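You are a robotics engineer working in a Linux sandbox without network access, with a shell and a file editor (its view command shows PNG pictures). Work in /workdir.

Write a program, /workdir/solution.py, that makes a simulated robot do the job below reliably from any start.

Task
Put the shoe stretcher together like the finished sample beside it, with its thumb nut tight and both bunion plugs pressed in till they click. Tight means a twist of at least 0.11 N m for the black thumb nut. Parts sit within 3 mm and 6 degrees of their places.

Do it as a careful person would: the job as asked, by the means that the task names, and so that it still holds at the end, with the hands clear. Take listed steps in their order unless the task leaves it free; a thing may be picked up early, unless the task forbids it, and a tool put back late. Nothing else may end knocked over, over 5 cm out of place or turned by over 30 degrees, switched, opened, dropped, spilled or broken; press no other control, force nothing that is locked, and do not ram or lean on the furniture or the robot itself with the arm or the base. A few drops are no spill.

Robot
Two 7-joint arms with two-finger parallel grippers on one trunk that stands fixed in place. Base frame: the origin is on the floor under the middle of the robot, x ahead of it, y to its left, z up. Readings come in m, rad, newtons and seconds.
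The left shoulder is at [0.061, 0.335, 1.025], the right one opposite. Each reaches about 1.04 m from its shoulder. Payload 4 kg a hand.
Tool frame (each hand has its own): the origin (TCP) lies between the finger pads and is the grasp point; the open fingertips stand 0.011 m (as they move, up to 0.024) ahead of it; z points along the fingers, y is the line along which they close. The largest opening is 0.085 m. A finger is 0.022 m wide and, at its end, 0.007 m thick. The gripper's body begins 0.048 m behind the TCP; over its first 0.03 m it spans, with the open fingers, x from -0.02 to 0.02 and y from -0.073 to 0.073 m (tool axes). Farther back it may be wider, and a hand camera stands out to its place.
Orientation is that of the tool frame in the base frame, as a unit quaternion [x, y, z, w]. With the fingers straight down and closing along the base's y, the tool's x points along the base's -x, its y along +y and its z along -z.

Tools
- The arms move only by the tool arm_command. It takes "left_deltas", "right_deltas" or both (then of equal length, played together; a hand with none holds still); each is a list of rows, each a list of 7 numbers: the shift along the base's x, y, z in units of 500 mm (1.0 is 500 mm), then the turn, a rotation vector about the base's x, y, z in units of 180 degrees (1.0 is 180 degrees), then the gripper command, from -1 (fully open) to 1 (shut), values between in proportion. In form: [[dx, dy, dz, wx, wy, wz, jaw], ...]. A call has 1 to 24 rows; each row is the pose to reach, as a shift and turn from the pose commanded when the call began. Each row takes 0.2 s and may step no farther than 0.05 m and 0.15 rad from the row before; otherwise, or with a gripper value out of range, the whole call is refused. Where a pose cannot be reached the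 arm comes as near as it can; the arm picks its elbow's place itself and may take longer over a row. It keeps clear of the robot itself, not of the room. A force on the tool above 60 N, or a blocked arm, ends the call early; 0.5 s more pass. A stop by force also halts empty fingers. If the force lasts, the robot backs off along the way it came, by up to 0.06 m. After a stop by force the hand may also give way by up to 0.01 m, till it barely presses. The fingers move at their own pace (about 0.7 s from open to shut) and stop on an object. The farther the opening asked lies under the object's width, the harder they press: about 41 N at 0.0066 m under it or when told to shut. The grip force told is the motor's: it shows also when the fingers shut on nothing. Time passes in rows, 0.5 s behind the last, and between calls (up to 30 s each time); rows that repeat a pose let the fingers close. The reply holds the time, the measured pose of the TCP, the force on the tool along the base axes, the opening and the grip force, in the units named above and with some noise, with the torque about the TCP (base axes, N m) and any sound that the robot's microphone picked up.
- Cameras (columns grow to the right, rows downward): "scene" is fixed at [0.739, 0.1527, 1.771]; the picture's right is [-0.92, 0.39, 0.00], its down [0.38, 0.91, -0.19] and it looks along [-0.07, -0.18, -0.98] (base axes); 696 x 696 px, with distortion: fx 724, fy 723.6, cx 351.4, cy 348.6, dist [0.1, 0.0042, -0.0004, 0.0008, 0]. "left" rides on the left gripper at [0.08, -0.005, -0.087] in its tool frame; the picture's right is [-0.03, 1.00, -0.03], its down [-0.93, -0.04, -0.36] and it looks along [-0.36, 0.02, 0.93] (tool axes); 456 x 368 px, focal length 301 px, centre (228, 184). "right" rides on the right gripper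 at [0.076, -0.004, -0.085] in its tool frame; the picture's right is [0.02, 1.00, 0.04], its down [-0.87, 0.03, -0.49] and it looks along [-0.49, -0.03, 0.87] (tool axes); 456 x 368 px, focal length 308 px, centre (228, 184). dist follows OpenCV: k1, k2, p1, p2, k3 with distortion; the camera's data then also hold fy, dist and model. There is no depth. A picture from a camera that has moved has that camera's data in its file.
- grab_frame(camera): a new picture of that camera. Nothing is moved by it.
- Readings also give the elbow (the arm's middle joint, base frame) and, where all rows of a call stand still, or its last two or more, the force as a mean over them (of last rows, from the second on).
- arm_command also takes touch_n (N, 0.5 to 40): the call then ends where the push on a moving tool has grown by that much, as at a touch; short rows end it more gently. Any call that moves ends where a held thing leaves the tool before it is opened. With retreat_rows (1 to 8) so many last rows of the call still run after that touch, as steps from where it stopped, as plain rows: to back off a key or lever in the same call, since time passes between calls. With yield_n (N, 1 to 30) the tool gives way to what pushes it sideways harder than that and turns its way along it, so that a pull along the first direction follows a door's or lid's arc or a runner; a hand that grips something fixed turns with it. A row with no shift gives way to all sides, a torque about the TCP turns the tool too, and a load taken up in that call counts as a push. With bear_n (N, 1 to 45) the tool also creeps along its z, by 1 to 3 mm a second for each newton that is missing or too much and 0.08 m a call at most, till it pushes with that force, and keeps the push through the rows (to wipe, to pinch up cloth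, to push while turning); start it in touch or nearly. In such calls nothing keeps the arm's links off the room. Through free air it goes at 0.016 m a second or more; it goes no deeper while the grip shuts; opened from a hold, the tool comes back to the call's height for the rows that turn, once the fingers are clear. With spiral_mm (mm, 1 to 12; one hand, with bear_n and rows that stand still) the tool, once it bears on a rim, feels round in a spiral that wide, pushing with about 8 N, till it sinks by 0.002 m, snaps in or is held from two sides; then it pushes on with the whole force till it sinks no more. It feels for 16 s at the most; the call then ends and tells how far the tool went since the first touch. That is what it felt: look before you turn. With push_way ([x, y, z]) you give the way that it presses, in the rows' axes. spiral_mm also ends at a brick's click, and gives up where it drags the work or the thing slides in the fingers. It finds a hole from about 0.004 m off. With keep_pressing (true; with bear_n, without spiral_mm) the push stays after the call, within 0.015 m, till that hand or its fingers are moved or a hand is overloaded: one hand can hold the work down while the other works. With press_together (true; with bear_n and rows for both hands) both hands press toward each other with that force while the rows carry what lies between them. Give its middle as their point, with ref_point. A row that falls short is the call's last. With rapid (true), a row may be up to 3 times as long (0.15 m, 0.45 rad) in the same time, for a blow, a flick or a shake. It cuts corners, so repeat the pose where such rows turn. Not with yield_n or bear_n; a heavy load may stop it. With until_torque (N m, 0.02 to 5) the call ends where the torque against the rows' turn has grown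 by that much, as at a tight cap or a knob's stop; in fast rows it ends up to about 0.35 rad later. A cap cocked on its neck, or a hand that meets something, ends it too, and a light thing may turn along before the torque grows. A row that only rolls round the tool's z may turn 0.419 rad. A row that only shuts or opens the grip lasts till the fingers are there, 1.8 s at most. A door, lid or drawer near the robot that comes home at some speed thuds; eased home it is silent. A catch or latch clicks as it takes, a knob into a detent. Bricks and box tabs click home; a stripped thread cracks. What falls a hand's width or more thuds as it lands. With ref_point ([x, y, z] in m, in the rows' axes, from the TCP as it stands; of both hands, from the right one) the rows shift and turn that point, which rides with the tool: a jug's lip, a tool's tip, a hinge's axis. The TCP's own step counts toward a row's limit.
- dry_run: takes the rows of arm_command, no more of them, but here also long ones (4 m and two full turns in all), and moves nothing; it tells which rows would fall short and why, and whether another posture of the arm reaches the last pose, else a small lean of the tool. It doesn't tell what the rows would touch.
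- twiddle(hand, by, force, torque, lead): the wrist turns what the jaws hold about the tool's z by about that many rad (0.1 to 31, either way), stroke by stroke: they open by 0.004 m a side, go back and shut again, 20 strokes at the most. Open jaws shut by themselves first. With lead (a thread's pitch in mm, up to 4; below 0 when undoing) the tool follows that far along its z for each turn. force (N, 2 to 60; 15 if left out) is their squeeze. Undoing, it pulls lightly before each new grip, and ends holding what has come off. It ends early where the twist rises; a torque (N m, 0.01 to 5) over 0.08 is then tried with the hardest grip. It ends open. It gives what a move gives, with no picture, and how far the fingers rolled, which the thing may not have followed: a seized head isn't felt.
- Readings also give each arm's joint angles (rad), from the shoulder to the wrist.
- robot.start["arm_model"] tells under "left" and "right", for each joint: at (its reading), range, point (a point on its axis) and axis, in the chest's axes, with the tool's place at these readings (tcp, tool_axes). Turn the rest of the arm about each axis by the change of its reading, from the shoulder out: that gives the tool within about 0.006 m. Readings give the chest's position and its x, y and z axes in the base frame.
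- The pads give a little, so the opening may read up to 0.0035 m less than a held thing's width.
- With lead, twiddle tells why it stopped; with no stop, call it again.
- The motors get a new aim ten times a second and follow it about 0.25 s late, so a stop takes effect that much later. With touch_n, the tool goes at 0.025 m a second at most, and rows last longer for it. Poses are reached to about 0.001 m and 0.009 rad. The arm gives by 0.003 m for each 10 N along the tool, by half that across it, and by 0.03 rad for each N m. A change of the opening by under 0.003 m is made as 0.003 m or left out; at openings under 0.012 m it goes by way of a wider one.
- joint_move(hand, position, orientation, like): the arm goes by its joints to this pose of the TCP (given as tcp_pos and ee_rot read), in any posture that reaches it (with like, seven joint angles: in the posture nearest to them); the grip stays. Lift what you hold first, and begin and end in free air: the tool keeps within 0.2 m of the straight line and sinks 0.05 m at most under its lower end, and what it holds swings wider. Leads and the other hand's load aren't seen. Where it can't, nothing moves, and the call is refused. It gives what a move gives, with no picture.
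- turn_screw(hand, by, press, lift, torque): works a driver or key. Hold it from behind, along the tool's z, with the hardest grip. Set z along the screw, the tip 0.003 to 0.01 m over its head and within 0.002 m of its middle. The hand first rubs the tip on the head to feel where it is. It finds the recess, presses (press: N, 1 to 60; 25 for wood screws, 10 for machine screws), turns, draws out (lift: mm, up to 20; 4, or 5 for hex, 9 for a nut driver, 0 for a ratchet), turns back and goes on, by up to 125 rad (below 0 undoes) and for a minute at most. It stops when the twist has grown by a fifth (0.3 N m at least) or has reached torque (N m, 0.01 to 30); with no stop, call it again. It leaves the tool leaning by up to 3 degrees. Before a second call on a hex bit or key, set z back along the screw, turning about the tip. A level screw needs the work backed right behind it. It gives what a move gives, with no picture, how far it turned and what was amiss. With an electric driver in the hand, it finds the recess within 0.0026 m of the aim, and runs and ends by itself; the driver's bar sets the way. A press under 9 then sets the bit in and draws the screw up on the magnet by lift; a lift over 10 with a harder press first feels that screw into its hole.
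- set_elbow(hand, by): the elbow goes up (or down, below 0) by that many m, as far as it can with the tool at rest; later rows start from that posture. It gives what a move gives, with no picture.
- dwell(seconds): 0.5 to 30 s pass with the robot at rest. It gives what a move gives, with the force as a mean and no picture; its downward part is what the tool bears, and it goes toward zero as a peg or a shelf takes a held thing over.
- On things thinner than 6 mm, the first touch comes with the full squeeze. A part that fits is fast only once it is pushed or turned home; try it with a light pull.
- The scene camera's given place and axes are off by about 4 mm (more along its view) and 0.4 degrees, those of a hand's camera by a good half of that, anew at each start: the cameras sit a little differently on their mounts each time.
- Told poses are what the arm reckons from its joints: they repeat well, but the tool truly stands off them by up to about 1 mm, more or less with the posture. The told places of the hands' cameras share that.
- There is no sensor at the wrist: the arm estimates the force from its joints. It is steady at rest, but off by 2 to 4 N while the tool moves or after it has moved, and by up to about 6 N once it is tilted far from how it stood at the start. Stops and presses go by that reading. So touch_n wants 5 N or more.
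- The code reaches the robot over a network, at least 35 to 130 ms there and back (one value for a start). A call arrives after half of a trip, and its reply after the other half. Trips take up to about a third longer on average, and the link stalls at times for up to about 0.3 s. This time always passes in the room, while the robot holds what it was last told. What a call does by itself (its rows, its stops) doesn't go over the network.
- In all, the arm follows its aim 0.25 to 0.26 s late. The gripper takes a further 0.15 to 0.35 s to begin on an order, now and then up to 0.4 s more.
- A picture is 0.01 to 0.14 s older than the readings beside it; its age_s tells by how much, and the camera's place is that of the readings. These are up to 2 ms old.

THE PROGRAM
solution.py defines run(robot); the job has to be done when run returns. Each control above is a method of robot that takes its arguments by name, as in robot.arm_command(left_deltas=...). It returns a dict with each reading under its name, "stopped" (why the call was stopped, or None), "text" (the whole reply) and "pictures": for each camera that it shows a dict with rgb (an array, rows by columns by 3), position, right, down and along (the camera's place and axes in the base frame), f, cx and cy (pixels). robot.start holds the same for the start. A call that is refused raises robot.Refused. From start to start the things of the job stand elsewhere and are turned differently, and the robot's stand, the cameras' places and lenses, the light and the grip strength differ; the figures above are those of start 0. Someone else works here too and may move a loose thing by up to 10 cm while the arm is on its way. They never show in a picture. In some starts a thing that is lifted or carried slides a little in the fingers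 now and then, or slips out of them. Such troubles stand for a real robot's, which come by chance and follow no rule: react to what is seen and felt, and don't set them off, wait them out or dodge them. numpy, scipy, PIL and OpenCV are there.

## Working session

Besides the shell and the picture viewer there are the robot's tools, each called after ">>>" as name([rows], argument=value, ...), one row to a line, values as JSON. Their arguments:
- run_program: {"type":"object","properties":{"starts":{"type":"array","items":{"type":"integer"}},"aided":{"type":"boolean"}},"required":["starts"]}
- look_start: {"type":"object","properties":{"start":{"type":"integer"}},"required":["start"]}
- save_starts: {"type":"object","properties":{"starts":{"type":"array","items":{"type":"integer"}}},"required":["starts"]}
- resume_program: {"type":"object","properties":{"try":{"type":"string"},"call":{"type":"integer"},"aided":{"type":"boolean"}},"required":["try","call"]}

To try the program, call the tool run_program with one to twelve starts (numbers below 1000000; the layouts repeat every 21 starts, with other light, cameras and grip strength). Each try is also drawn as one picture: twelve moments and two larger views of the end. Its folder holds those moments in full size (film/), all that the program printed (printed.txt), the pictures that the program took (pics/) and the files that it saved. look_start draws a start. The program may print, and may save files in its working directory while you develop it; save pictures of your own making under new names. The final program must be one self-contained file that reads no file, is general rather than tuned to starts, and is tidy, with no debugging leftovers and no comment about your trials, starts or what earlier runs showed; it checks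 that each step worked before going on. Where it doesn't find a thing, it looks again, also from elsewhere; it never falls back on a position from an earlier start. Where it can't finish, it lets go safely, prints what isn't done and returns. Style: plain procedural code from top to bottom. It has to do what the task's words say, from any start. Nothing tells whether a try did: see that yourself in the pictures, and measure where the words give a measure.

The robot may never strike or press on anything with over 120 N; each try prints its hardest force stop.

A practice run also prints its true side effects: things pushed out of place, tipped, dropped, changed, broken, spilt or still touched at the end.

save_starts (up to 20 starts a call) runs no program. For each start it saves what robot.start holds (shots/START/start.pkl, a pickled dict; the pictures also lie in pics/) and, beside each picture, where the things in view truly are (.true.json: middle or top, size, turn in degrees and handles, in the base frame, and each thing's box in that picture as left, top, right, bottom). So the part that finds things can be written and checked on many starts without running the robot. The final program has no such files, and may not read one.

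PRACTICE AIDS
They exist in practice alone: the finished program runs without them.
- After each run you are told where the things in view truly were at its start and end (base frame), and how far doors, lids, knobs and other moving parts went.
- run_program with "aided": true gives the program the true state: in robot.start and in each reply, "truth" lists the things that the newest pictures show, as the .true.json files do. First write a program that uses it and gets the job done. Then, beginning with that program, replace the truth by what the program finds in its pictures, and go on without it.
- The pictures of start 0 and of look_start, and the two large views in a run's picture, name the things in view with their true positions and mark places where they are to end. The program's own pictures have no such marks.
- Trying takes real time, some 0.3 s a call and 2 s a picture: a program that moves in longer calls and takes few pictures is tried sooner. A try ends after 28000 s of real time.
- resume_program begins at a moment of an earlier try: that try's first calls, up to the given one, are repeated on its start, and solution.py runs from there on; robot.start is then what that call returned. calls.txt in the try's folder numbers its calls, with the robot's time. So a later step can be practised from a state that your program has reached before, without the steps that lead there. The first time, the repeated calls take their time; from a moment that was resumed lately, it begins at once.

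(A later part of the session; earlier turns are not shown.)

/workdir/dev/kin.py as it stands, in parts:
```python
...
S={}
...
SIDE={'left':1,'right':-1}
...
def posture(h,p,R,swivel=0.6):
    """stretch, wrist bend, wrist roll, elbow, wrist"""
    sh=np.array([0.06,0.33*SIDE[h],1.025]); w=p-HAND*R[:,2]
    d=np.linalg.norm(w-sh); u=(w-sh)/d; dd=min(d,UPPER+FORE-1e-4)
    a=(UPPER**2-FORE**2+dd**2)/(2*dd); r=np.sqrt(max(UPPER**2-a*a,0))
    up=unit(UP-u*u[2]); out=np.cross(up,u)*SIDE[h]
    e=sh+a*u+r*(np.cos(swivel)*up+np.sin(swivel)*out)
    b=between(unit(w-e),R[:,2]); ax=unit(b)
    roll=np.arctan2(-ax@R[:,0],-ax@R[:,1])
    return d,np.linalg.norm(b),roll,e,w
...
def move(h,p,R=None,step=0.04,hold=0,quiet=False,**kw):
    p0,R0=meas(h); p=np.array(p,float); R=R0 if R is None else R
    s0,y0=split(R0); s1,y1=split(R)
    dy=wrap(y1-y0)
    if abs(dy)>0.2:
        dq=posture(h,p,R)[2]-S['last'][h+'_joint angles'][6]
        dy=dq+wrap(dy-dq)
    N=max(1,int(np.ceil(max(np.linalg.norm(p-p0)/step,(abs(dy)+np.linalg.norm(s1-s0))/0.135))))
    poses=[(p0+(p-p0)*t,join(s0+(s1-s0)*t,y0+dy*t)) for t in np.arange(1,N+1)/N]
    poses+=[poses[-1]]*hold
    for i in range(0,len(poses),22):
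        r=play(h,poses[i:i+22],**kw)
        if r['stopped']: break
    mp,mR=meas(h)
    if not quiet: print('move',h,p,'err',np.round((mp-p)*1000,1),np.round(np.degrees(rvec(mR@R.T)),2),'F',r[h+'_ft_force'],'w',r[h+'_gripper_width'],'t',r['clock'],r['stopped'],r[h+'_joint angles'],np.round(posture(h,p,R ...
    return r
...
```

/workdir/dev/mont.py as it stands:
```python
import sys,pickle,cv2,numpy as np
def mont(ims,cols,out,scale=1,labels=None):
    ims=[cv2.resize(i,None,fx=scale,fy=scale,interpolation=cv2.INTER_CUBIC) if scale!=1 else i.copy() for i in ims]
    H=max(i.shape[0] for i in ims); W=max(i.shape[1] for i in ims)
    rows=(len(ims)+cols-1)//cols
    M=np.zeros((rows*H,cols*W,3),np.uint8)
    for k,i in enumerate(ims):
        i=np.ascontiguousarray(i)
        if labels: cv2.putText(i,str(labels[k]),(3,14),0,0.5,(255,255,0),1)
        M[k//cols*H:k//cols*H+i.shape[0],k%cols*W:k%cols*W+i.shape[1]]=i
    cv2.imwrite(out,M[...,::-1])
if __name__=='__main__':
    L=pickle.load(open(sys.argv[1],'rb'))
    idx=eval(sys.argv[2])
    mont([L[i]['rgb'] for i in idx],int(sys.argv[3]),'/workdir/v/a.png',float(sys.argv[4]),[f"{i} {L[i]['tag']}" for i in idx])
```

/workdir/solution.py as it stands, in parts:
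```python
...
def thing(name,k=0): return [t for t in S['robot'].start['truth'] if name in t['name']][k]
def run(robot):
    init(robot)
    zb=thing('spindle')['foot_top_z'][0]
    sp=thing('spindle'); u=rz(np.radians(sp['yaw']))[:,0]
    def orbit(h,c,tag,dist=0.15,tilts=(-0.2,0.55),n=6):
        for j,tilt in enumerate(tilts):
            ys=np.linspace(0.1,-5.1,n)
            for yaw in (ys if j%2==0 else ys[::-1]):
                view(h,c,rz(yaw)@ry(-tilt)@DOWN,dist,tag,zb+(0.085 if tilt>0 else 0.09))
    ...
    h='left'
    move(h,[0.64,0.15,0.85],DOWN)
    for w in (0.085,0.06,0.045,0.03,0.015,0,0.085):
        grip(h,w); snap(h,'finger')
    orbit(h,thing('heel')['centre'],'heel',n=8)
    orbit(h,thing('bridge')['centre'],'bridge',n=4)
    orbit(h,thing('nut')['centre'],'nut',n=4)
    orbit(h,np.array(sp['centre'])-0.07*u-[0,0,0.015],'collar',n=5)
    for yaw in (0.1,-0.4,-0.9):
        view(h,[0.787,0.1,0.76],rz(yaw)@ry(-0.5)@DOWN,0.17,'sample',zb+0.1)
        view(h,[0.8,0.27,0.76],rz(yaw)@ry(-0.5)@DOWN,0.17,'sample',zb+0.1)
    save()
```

>>> run_program(starts=[12], aided=true)

```text
start 12: the program crashed; ended at 236 s after 133 calls; force stops 0; side effects: none; picture: runs/005_start12/film.png
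truly, at the start (base frame, m): stretcher spindle middle [0.668, -0.046, 0.76], turned -93.0 degrees; long toe block middle [0.581, -0.292, 0.748], turned -104.0 degrees; short toe block middle [0.696, -0.297, 0.748], turned 85.0 degrees; brass bridge plate middle [0.537, 0.145, 0.732], turned -30.0 degrees; heel block middle [0.629, 0.269, 0.752], turned -27.0 degrees; black thumb nut middle [0.593, 0.015, 0.734], turned -89.0 degrees; white bunion plug middle [0.473, -0.056, 0.724], turned 55.0 degrees; white bunion plug middle [0.488, -0.17, 0.735], turned -169.0 degrees; stretcher work board middle [0.66, -0.003, 0.727], turned -94.0 degrees; finished sample stretcher middle [0.793, 0.181, 0.761], turned -94.0 degrees
truly, at the end (base frame, m): stretcher spindle middle [0.648, 0.032, 0.76], turned -93.0 degrees; long toe block middle [0.581, -0.292, 0.748], turned -104.0 degrees; short toe block middle [0.696, -0.297, 0.748], turned 85.0 degrees; brass bridge plate middle [0.537, 0.145, 0.732], turned -30.0 degrees; heel block middle [0.629, 0.269, 0.752], turned -27.0 degrees; black thumb nut middle [0.593, 0.015, 0.734], turned -89.0 degrees; white bunion plug middle [0.473, -0.056, 0.724], turned 55.0 degrees; white bunion plug middle [0.486, -0.175, 0.735], turned -118.0 degrees; finished sample stretcher middle [0.793, 0.181, 0.761], turned -94.0 degrees; green brush pot middle [0.791, 0.46, 0.759], turned 41.0 degrees; stretcher work board middle [0.66, -0.003, 0.727], turned -94.0 degrees
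truly, parts that move: white left trainer tongue turns from 0 (shut) to 150 (open) degrees: 136.9 at the start, 136.9 to 136.9 on the way, 136.9 at the end
07 -0.48 -0.07] F [1.3, 1.2, -0.4] w 0.0848 t 201.0 None [-0.093, 1.396, -1.326, 0.981, -2.224, -1.871, 2.372] [0.65 1.67 0.48]
move right [ 0.4947 -0.1407  0.8135] err [-1.1 -0.1  0.5] [0.05 0.18 0.08] F [1.5, -0.4, -0.3] w 0.0848 t 212.0 None [0.569, 0.972, -0.049, 1.227, -2.82, -1.435, -2.709] [ 0.6   1.62 -0.12]
move right [ 0.4662 -0.1494  0.8135] err [0.1 0.6 0. ] [ 0.33 -0.16 -0.03] F [0.9, 0.0, -0.4] w 0.0848 t 215.4 None [0.702, 0.712, -0.12, 1.878, -2.278, -0.866, -2.419] [ 0.44  1.28 -0.46]
move right [ 0.4 -0.4  1. ] err [-0.1 -0.9  0.4] [-0.11 -0.46  0.11] F [0.4, 1.4, 0.6] w 0.0848 t 218.5 None [-1.211, 0.522, -1.47, 1.834, -2.595, -1.288, -0.407] [ 0.45  1.27 -2.78]
move left [0.64 0.15 0.85] err [-0.6  0.  -0.2] [0.23 0.23 0.  ] F [0.2, 1.2, 1.4] w 0.0852 t 221.1 None [0.0, 0.99, -0.705, 1.115, 0.611, 1.239, 2.477] [0.62 1.24 2.47]
grip left 0.085 0.0852 0.0 [1.1, 1.8, 1.1] 222.2
grip left 0.06 0.0605 0.0 [1.1, 1.6, 1.1] 223.6
grip left 0.045 0.0452 0.0 [1.1, 1.5, 1.1] 225.0
grip left 0.03 0.0304 0.1 [1.1, 1.6, 1.1] 226.4
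grip left 0.015 0.0152 0.1 [1.1, 1.7, 1.3] 228.0
grip left 0 0.0 21.9 [1.0, 1.6, 1.2] 229.4
grip left 0.085 0.0852 0.0 [1.0, 1.5, 1.2] 231.4
move left [0.6603 0.265  0.8205] err [0.4 0.8 0.5] [-0.01  0.03 -0.08] F [0.6, 1.5, -3.4] w 0.0852 t 233.2 None [-0.131, 1.155, -0.681, 0.826, 0.546, 1.499, 2.691] [0.67 1.49 2.69]
Traceback (most recent call last):
  File "solution.py", line 110, in run
    orbit(h,thing('heel')['centre'],'heel',n=8)
    ~~~~~^^^^^^^^^^^^^^^^^^^^^^^^^^^^^^^^^^^^^^
  File "solution.py", line 95, in orbit
    view(h,c,rz(yaw)@ry(-tilt)@DOWN,dist,tag,zb+(0.085 if tilt>0 else 0.09))
    ~~~~^^^^^^^^^^^^^^^^^^^^^^^^^^^^^^^^^^^^^^^^^^^^^^^^^^^^^^^^^^^^^^^^^^^^
  File "solution.py", line 85, in view
    move(h,p,R,hold=2); snap(h,tag); return True
    ~~~~^^^^^^^^^^^^^^
  File "solution.py", line 55, in move
    r=play(h,poses[i:i+22],**kw)
  File "solution.py", line 42, in play
    r=S['robot'].arm_command(**{h+'_deltas':rows},**kw); S['last']=r
Refused: row 1 steps farther than a row can; nothing moved
```

```bash
cd /workdir; cut -c1-220 runs/005_start12/printed.txt | sed -n '8,62p' | awk 'NR%3==0'; python3 - <<'EOF'
import re
s=open('/workdir/dev/kin.py').read()
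s=s.replace("roll=np.arctan2(-ax@R[:,0],-ax@R[:,1])","roll=SIDE[h]*np.arctan2(-ax@R[:,0],-ax@R[:,1])")
s=s.replace("dq=posture(h,p,R)[2]-S['last'][h+'_joint angles'][6]","dq=-SIDE[h]*(posture(h,p,R)[2]-S['last'][h+'_joint angles'][6])")
open('/workdir/dev/kin.py','w').write(s)
t=open('/workdir/solution.py').read()
t=t[t.index('def run(robot)'):]
t=t.replace("ys=np.linspace(0.1,-5.1,n)","ys=-SIDE[h]*np.linspace(0.1,-5.1,n)").replace("(0.1,-0.4,-0.9)","(-0.1,0.4,0.9)")
open('/workdir/solution.py','w').write(s+t)
EOF
```

```text
move right [ 0.6141 -0.2939  0.8206] err [-0.2 -0.4 -0. ] [ 0.14 -0.19  0.13] F [0.2, -0.3, 0.4] w 0.0848 t 17.7 None [-0.325, 1.166, -1.031, 1.103, 0.857, 1.501, 2.672] [ 0.62  1.38 -2.81]
move right [ 0.5479 -0.2908  0.8206] err [ 0.  -0.4 -0.3] [ 0.09 -0.04  0.19] F [1.4, -1.1, 0.0] w 0.0848 t 43.8 None [0.798, 0.918, 1.213, 1.918, -1.203, 0.979, 1.08] [0.44 0.73 0.81]
move right [ 0.5799 -0.3063  0.8144] err [14.  40.6  5.5] [-35.97  17.19 -14.47] F [1.7, 0.7, 0.1] w 0.0848 t 57.5 None [-0.344, 1.52, -1.782, 1.367, 1.599, 1.934, 3.058] [0.48 0.56 1.82]
move right [ 0.5824 -0.2778  0.8144] err [ 0.6 -0.4  0.5] [-0.06 -0.32  0.06] F [2.5, 0.9, 1.3] w 0.0848 t 74.2 None [-0.054, 1.223, -0.993, 1.119, 1.141, 1.775, 0.29] [ 0.62  1.62 -0.39]
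move right [ 0.7111 -0.3265  0.8206] err [-0.8 -0.1 -0.4] [-0.25 -0.12 -0.3 ] F [0.3, 1.9, 0.3] w 0.0848 t 98.8 None [-0.291, 1.285, -0.986, 0.651, -2.388, -1.552, -1.175] [ 0.7   1.49 -2.08]
move right [ 0.6803 -0.2678  0.8206] err [-0.5  0.6  0.7] [-0.26 -0.31  0.12] F [0.0, -0.9, -0.3] w 0.0848 t 114.5 None [-0.293, 1.253, -1.292, 1.223, -1.765, -1.473, 1.344] [0.6  1.14 1.62]
move right [ 0.6844 -0.2886  0.8144] err [-0.6  0.4 -0.8] [ 0.18  0.29 -0.16] F [0.5, -0.6, 0.6] w 0.0848 t 125.9 None [-0.077, 1.038, -0.763, 1.412, -1.791, -1.21, -2.065] [ 0.56  1.18 -1.08]
move right [ 0.6632 -0.1782  0.8225] err [0.1 0.2 0.3] [-0.04 -0.08 -0.09] F [0.3, 1.1, -0.3] w 0.0848 t 134.9 None [-0.218, 1.143, -0.962, 1.079, -2.449, -1.223, -1.958] [ 0.63  1.15 -1.32]
move right [ 0.6369 -0.1265  0.8225] err [-0.5  0.2 -0.1] [-0.13  0.28  0.1 ] F [0.8, -2.5, -0.1] w 0.0848 t 150.5 None [-0.105, 1.243, -1.314, 1.309, -1.761, -1.435, 1.508] [0.58 1.07 1.46]
move right [ 0.6592 -0.1677  0.8174] err [-0.1  0.  -0. ] [-0.34  0.   -0.08] F [0.0, 0.7, 1.7] w 0.0848 t 157.6 None [-0.565, 1.384, -1.445, 1.482, -1.95, -0.944, 0.356] [0.54 0.57 2.12]
move right [ 0.6425 -0.1369  0.8174] err [-0.4  0.2 -0. ] [-0.04 -0.03 -0.  ] F [0.2, 1.5, -1.4] w 0.0848 t 171.4 None [0.152, 1.011, -0.782, 1.491, -1.759, -1.185, -2.08] [ 0.54  1.16 -1.07]
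move right [ 0.5009 -0.1979  0.8224] err [-0.2 -0.6 -0.2] [0.19 0.14 0.21] F [0.3, 1.0, 1.4] w 0.0848 t 179.7 None [-0.38, 0.929, -0.967, 1.665, -2.506, -0.998, -1.689] [ 0.49  0.94 -1.55]
move right [ 0.4745 -0.1424  0.8224] err [ 0.4 -0.2  0.3] [-0.31 -0.17  0.  ] F [0.0, -1.2, -1.6] w 0.0848 t 195.4 None [-0.115, 1.025, -1.218, 1.803, -1.927, -1.307, 0.696] [0.46 1.03 2.28]
move right [ 0.4947 -0.1407  0.8135] err [-1.1 -0.1  0.5] [0.05 0.18 0.08] F [1.5, -0.4, -0.3] w 0.0848 t 212.0 None [0.569, 0.972, -0.049, 1.227, -2.82, -1.435, -2.709] [ 0.6   1.62 -0.12]
move left [0.64 0.15 0.85] err [-0.6  0.  -0.2] [0.23 0.23 0.  ] F [0.2, 1.2, 1.4] w 0.0852 t 221.1 None [0.0, 0.99, -0.705, 1.115, 0.611, 1.239, 2.477] [0.62 1.24 2.47]
grip left 0.045 0.0452 0.0 [1.1, 1.5, 1.1] 225.0
grip left 0 0.0 21.9 [1.0, 1.6, 1.2] 229.4
Traceback (most recent call last):
```

>>> run_program(starts=[33,12], aided=true)

```text
start 33: the program ran to its end; ended at 270 s after 192 calls; force stops 0; side effects: none; picture: runs/006_start33/film.png
truly, at the start (base frame, m): stretcher spindle middle [0.668, -0.046, 0.76], turned -93.0 degrees; long toe block middle [0.581, -0.292, 0.748], turned -104.0 degrees; short toe block middle [0.696, -0.297, 0.748], turned 85.0 degrees; brass bridge plate middle [0.537, 0.145, 0.732], turned -30.0 degrees; heel block middle [0.629, 0.269, 0.752], turned -27.0 degrees; black thumb nut middle [0.593, 0.015, 0.734], turned -89.0 degrees; white bunion plug middle [0.473, -0.056, 0.724], turned 55.0 degrees; white bunion plug middle [0.488, -0.17, 0.735], turned -169.0 degrees; stretcher work board middle [0.66, -0.003, 0.727], turned -94.0 degrees
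truly, at the end (base frame, m): stretcher spindle middle [0.668, -0.046, 0.76], turned -93.0 degrees; long toe block middle [0.581, -0.292, 0.748], turned -104.0 degrees; short toe block middle [0.756, -0.234, 0.748], turned 95.0 degrees; brass bridge plate middle [0.537, 0.145, 0.732], turned -30.0 degrees; heel block middle [0.629, 0.269, 0.752], turned -27.0 degrees; black thumb nut middle [0.593, 0.015, 0.734], turned -89.0 degrees; white bunion plug middle [0.473, -0.056, 0.724], turned 55.0 degrees; white bunion plug middle [0.486, -0.175, 0.735], turned -118.0 degrees; finished sample stretcher middle [0.793, 0.181, 0.761], turned -94.0 degrees; green brush pot middle [0.791, 0.46, 0.759], turned 41.0 degrees; yellow soap tub middle [1.025, 0.319, 0.76], turned 109.0 degrees; dish soap bottle middle [0.964, 0.463, 0.84], turned -114.0 degrees; red brush pot middle [0.874, 0.537, 0.759], turned 86.0 degrees; stretcher work board middle [0.66, -0.003, 0.727], turned -94.0 degrees; white left trainer tongue middle [0.938, -0.09, 0.836], turned to 136.9 degrees (shut 0.0, open 150.0); white left trainer middle [1.04, -0.09, 0.798], turned -179.0 degrees
truly, parts that move: white left trainer tongue turns from 0 (shut) to 150 (open) degrees: 136.9 at the start, 136.9 to 136.9 on the way, 136.9 at the end
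F [-0.6, -0.9, -0.6] w 0.0847 t 216.6 None [0.771, 0.777, 0.229, 1.497, -0.014, 0.744, -0.84] [ 0.55  1.02 -1.51]
move left [ 0.5916 -0.0286  0.822 ] err [0.5 0.2 0.2] [ 0.13 -0.04 -0.33] F [0.0, 0.9, 1.8] w 0.0847 t 220.8 None [0.794, 1.185, 0.581, 0.639, -0.407, 1.559, -2.421] [ 0.7   1.61 -2.81]
move left [0.5702 0.0266 0.8159] err [0.  0.3 0. ] [-0.07 -0.06 -0.17] F [-1.4, -1.9, -3.6] w 0.0847 t 223.2 None [0.267, 0.756, -0.091, 1.751, -0.953, 0.431, -1.436] [ 0.48  0.32 -2.77]
move left [0.572  0.0003 0.8159] err [0.8 0.  0.2] [-0.22  0.03  0.19] F [-1.4, -1.4, -0.4] w 0.0847 t 233.9 None [0.627, 0.756, -0.152, 1.761, 1.227, 0.435, 1.429] [0.47 0.86 1.31]
move left [0.7024 0.0566 0.8181] err [-0.2  0.2 -0.4] [-0.2  -0.07 -0.21] F [-1.3, -2.7, -1.9] w 0.0847 t 237.9 None [0.19, 1.23, -0.529, 0.574, 0.298, 1.389, 1.51] [0.71 1.41 1.47]
move left [0.6483 0.0622 0.8181] err [ 0.1 -0.5  0.4] [ 0.11 -0.19  0.09] F [-1.5, -1.2, -0.4] w 0.0847 t 241.3 None [0.318, 0.888, -0.173, 1.269, 0.127, 0.799, 0.147] [ 0.59  0.93 -0.23]
move left [0.6285 0.0117 0.8181] err [-0.6 -0.2 -0.3] [-0.22 -0.13 -0.12] F [1.3, -0.3, 0.3] w 0.0847 t 244.8 None [0.73, 0.977, 0.3, 1.075, -0.073, 1.037, -1.19] [ 0.64  1.23 -1.68]
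move left [0.6559 0.0219 0.814 ] err [0.2 0.5 0.7] [-0.22 -0.23 -0.05] F [-2.8, -3.6, -0.8] w 0.0847 t 248.8 None [0.305, 0.885, 0.04, 1.433, -0.843, 0.63, -1.593] [ 0.56  0.51 -2.47]
move left [0.666 0.009 0.814] err [-0.4 -0.6  0.2] [-0.1  -0.45  0.11] F [-0.6, -2.4, -1.8] w 0.0847 t 259.5 None [0.391, 0.897, -0.372, 1.499, 1.199, 0.564, 1.696] [0.54 0.8  1.62]
move left [0.7701 0.0849 0.8427] err [ 0.9  0.5 -0.2] [ 0.08  0.49 -0.05] F [-1.8, -2.4, -1.2] w 0.0847 t 261.3 None [0.124, 1.021, -0.59, 1.147, 0.965, 0.757, 2.274] [0.61 0.81 2.2 ]
move left [0.7831 0.2549 0.8427] err [-0.7 -0.7  0.2] [-0.14 -0.11 -0.22] F [-0.5, -1.2, -1.0] w 0.0847 t 263.3 None [-0.218, 0.976, -0.651, 1.304, 0.948, 0.621, 2.499] [0.59 0.67 2.45]
move left [0.7795 0.0786 0.8427] err [0.1 0.3 0.3] [ 0.09 -0.17  0.19] F [1.1, -2.4, -0.4] w 0.0847 t 265.5 None [0.349, 1.096, -0.389, 0.878, 0.885, 1.028, 1.845] [0.67 1.13 1.78]
move left [0.7925 0.2486 0.8427] err [-0.1 -0.  -0.8] [0.07 0.08 0.07] F [1.0, -0.9, -0.9] w 0.0847 t 267.5 None [0.049, 0.984, -0.396, 1.143, 0.895, 0.812, 1.97] [0.62 0.96 1.86]
move left [0.8036 0.2476 0.8427] err [ 0.2 -0.1  0.7] [-0.06  0.12 -0.32] F [0.8, -1.7, 0.7] w 0.0847 t 269.8 None [0.209, 1.145, -0.278, 0.73, 0.78, 1.196, 1.677] [0.69 1.31 1.58]

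start 12: the program ran to its end; ended at 266 s after 191 calls; force stops 0; side effects: none; picture: runs/006_start12/film.png
truly, at the start (base frame, m): stretcher spindle middle [0.668, -0.046, 0.76], turned -93.0 degrees; long toe block middle [0.581, -0.292, 0.748], turned -104.0 degrees; short toe block middle [0.696, -0.297, 0.748], turned 85.0 degrees; brass bridge plate middle [0.537, 0.145, 0.732], turned -30.0 degrees; heel block middle [0.629, 0.269, 0.752], turned -27.0 degrees; black thumb nut middle [0.593, 0.015, 0.734], turned -89.0 degrees; white bunion plug middle [0.473, -0.056, 0.724], turned 55.0 degrees; white bunion plug middle [0.488, -0.17, 0.735], turned -169.0 degrees; stretcher work board middle [0.66, -0.003, 0.727], turned -94.0 degrees; finished sample stretcher middle [0.793, 0.181, 0.761], turned -94.0 degrees
truly, at the end (base frame, m): stretcher spindle middle [0.699, 0.028, 0.76], turned -93.0 degrees; long toe block middle [0.581, -0.292, 0.748], turned -104.0 degrees; short toe block middle [0.696, -0.297, 0.748], turned 85.0 degrees; brass bridge plate middle [0.537, 0.145, 0.732], turned -30.0 degrees; heel block middle [0.629, 0.269, 0.752], turned -27.0 degrees; black thumb nut middle [0.593, 0.015, 0.734], turned -89.0 degrees; white bunion plug middle [0.473, -0.056, 0.724], turned 55.0 degrees; white bunion plug middle [0.486, -0.175, 0.735], turned -118.0 degrees; finished sample stretcher middle [0.793, 0.181, 0.761], turned -94.0 degrees; green brush pot middle [0.791, 0.46, 0.759], turned 41.0 degrees; yellow soap tub middle [1.025, 0.319, 0.76], turned 109.0 degrees; dish soap bottle middle [0.964, 0.463, 0.84], turned -114.0 degrees; stretcher work board middle [0.66, -0.003, 0.727], turned -94.0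 degrees; red brush pot middle [0.874, 0.537, 0.759], turned 86.0 degrees; white left trainer tongue middle [0.938, -0.09, 0.836], turned to 136.9 degrees (shut 0.0, open 150.0); white left trainer middle [1.04, -0.09, 0.798], turned -179.0 degrees
truly, parts that move: white left trainer tongue turns from 0 (shut) to 150 (open) degrees: 136.9 at the start, 136.9 to 136.9 on the way, 136.9 at the end
 -0.08] F [0.5, 2.4, 0.4] w 0.0852 t 213.2 None [0.778, 0.81, 0.255, 1.431, -0.045, 0.782, -0.806] [ 0.56  1.04 -1.47]
move left [ 0.5964 -0.0135  0.8223] err [-0.4 -0.   0. ] [-0.22  0.03 -0.09] F [2.0, 2.6, -2.7] w 0.0852 t 217.4 None [0.787, 1.168, 0.604, 0.695, -0.426, 1.529, -2.381] [ 0.7   1.59 -2.8 ]
move left [0.5725 0.0455 0.8144] err [ 0.2 -0.   0.3] [ 0.19 -0.16  0.21] F [1.8, 2.4, 1.7] w 0.0852 t 219.8 None [0.257, 0.749, -0.052, 1.766, -1.0, 0.457, -1.372] [ 0.47  0.32 -2.7 ]
move left [0.5564 0.0112 0.8144] err [ 0.4 -0.6  0.3] [-0.13  0.02 -0.14] F [-0.1, 1.0, -0.6] w 0.0852 t 230.6 None [0.712, 0.724, -0.03, 1.831, 1.225, 0.353, 1.388] [0.45 0.87 1.25]
move left [0.6892 0.0492 0.8185] err [-0.1  0.1 -1. ] [ 0.2   0.35 -0.26] F [0.7, 3.0, 0.6] w 0.0852 t 234.6 None [0.204, 1.199, -0.483, 0.637, 0.257, 1.358, 1.494] [0.7  1.36 1.43]
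move left [0.6519 0.0476 0.8185] err [-0.   0.4  0.7] [ 0.33 -0.26  0.01] F [1.8, 1.0, 1.5] w 0.0852 t 238.0 None [0.365, 0.901, -0.124, 1.23, 0.084, 0.819, 0.159] [ 0.6   0.95 -0.23]
move left [0.6435 0.0112 0.8185] err [ 0.4  0.3 -0.4] [-0.42  0.03  0.13] F [1.2, 2.4, -1.8] w 0.0852 t 241.5 None [0.717, 1.014, 0.33, 0.998, -0.11, 1.082, -1.162] [ 0.65  1.26 -1.64]
move left [0.6576 0.04   0.813 ] err [-0.3 -0.7  0.3] [ 0.28  0.27 -0.16] F [-0.9, 1.5, 0.7] w 0.0852 t 245.5 None [0.3, 0.883, 0.079, 1.436, -0.862, 0.665, -1.56] [ 0.56  0.51 -2.42]
move left [0.6508 0.019  0.813 ] err [-0.2  1.2  0.1] [ 0.23 -0.11 -0.16] F [0.7, 2.7, 2.3] w 0.0852 t 256.2 None [0.429, 0.853, -0.288, 1.571, 1.169, 0.497, 1.682] [0.52 0.8  1.56]
move left [0.7658 0.095  0.8322] err [-0.1  0.1  0.5] [-0.08  0.02  0.03] F [-0.3, 3.1, 1.8] w 0.0852 t 258.0 None [0.127, 1.0, -0.529, 1.208, 0.946, 0.684, 2.253] [0.61 0.78 2.17]
move left [0.7788 0.265  0.8322] err [ 0.2 -0.6 -0.7] [-0.08  0.02  0.03] F [-0.2, 0.7, 0.5] w 0.0852 t 260.0 None [-0.218, 0.972, -0.607, 1.328, 0.925, 0.578, 2.506] [0.58 0.64 2.43]
move left [0.7708 0.0855 0.8322] err [-0.1 -0.1  0.5] [-0.02 -0.19  0.16] F [0.9, 1.8, 0.0] w 0.0852 t 262.2 None [0.353, 1.073, -0.339, 0.955, 0.857, 0.965, 1.82] [0.65 1.1  1.73]
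move left [0.7838 0.2555 0.8322] err [-0.2  0.1  0.2] [0.32 0.1  0.04] F [0.5, 2.7, 0.1] w 0.0852 t 264.2 None [0.059, 0.969, -0.342, 1.199, 0.878, 0.759, 1.955] [0.61 0.93 1.81]
move left [0.7927 0.2495 0.8322] err [ 0.1 -0.5 -0.4] [-0.23  0.16 -0.24] F [0.4, 2.3, 0.6] w 0.0852 t 266.4 None [0.216, 1.119, -0.23, 0.819, 0.749, 1.134, 1.644] [0.67 1.28 1.52]
```

```bash
cd /workdir; python3 -c "
import pickle
for r in ('33','12'):
    L=pickle.load(open(f'runs/006_start{r}/log.pkl','rb'))
    print([(i,p['tag']) for i,p in enumerate(L) if i==0 or L[i-1]['tag']!=p['tag']],len(L))
    last={}
    for i,p in enumerate(L):
        for t in p['truth']:
            if 'plug' in t['name']: continue
            if t['name'] in last and last[t['name']]!=t['centre']: print(i,p['tag'],t['name'],t['centre'],p['tcp'],L[i-1]['tcp'])
            last[t['name']]=t['centre']
    print([(i,t['centre'],t['yaw'],t['tilt']) for i,p in enumerate(L) for t in p['truth'] if 'plug' in t['name'] and t['centre'][1]<-0.1][:6])
"; python3 dev/mont.py runs/006_start33/log.pkl "[i for i,p in enumerate(L) if p['tag']=='heel'][1::2]+[i for i,p in enumerate(L) if p['tag']=='sample']" 4 1
```

```text
[(0, 'finger'), (7, 'long'), (19, 'short'), (28, 'plate'), (40, 'plug'), (49, 'finger'), (56, 'heel'), (71, 'bridge'), (77, 'nut'), (82, 'collar'), (87, 'sample')] 92
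19 short short toe block [0.756, -0.234, 0.748] [ 0.7117 -0.3402  0.8222] [ 0.5747 -0.3051  0.8222]
[(0, [0.488, -0.17, 0.735], -169.0, 90), (1, [0.488, -0.17, 0.735], -169.0, 90), (2, [0.488, -0.17, 0.735], -169.0, 90), (3, [0.488, -0.17, 0.735], -169.0, 90), (4, [0.488, -0.17, 0.735], -169.0, 90), (5, [0.488, -0.17, 0.735], -169.0, 90)]
[(0, 'finger'), (7, 'long'), (19, 'short'), (27, 'plate'), (39, 'plug'), (48, 'finger'), (55, 'heel'), (70, 'bridge'), (75, 'nut'), (81, 'collar'), (86, 'sample')] 91
[(0, [0.486, -0.175, 0.735], -118.0, 91), (1, [0.486, -0.175, 0.735], -118.0, 91), (2, [0.486, -0.175, 0.735], -118.0, 91), (3, [0.486, -0.175, 0.735], -118.0, 91), (4, [0.486, -0.175, 0.735], -118.0, 91), (5, [0.486, -0.175, 0.735], -118.0, 91)]
```

View /workdir/v/a.png

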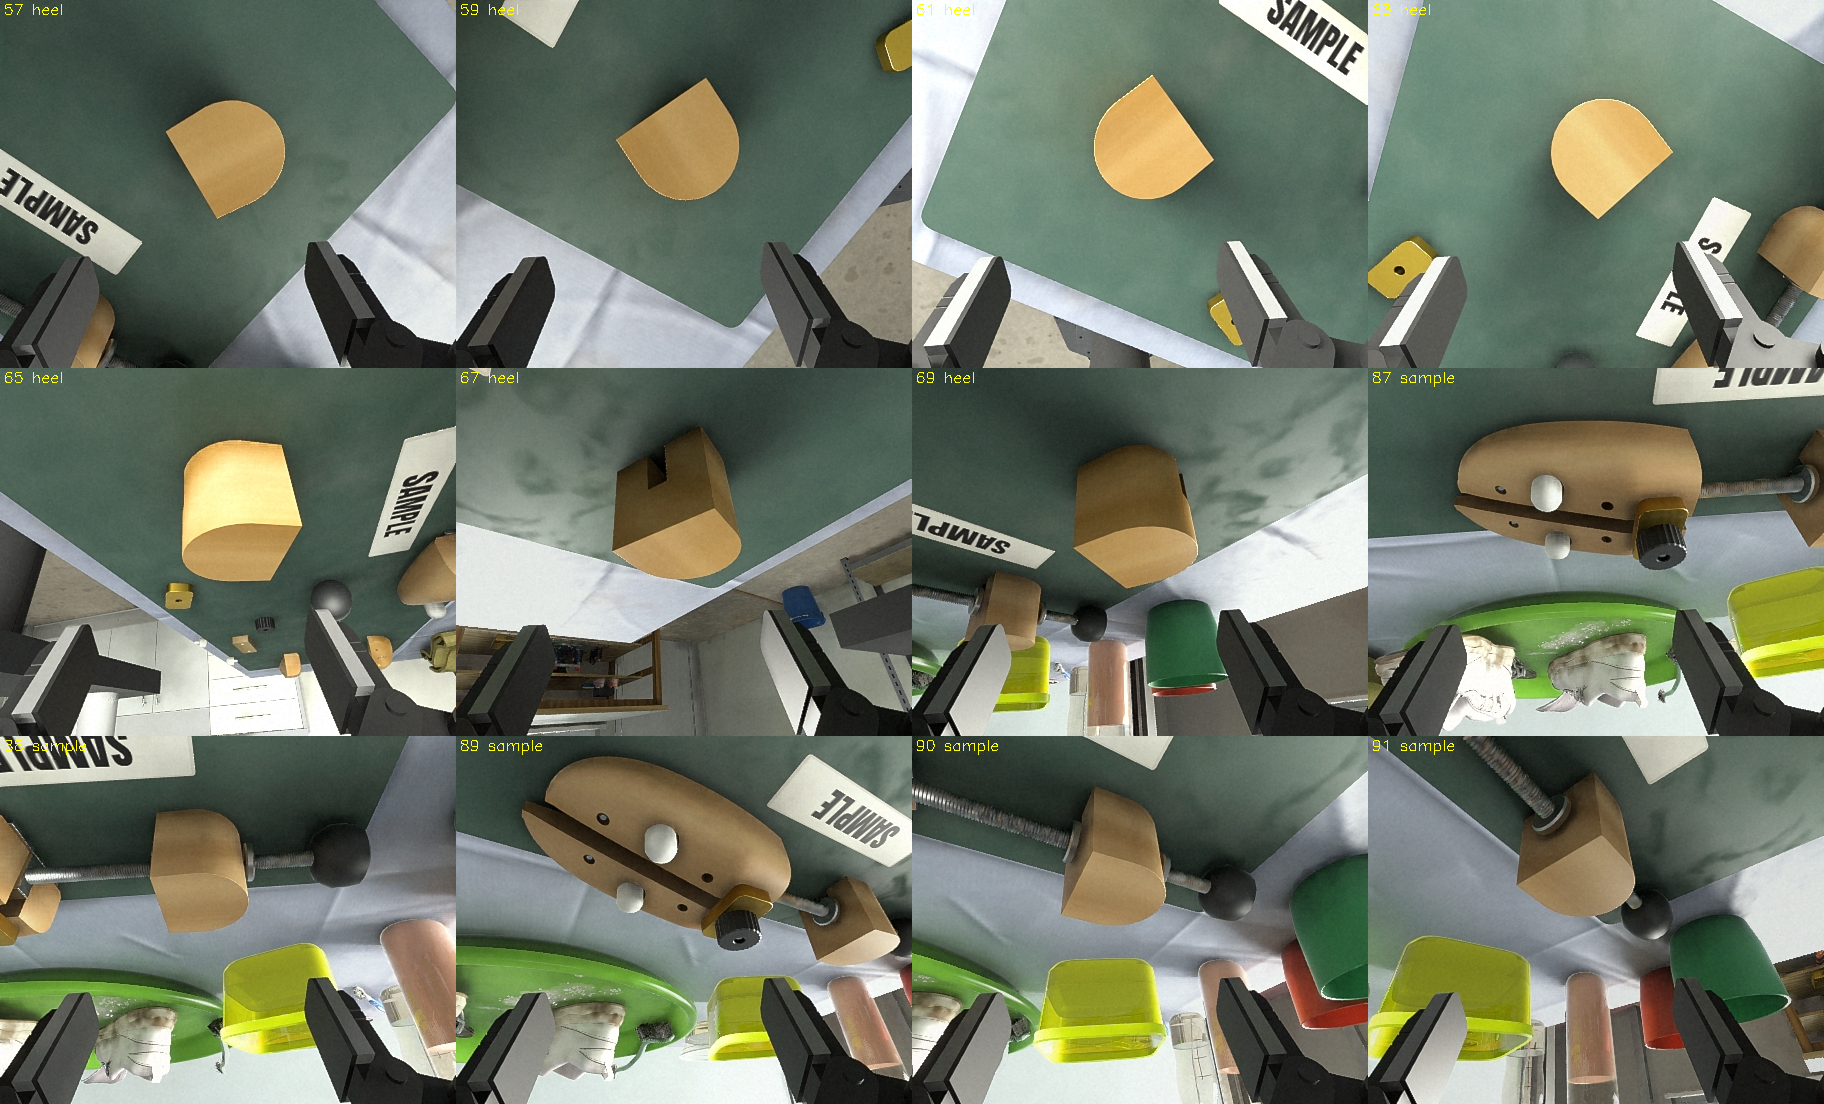

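```bash
cd /workdir; python3 -c "
import pickle,sys
sys.path.insert(0,'dev')
from mont import *
L=pickle.load(open(f'runs/006_start12/log.pkl','rb'))
idx=[39,41,44,45,46,47,70,73,74,75,79,80]
mont([L[i]['rgb'][85:185,178:278] for i in idx],4,'v/a.png',4,idx)
idx=[14,16,18,34,36,38,82,84,85]
mont([L[i]['rgb'][10:270,50:410] for i in idx],3,'v/b.png',1.7,idx)
"
```

```text
(no output)
```

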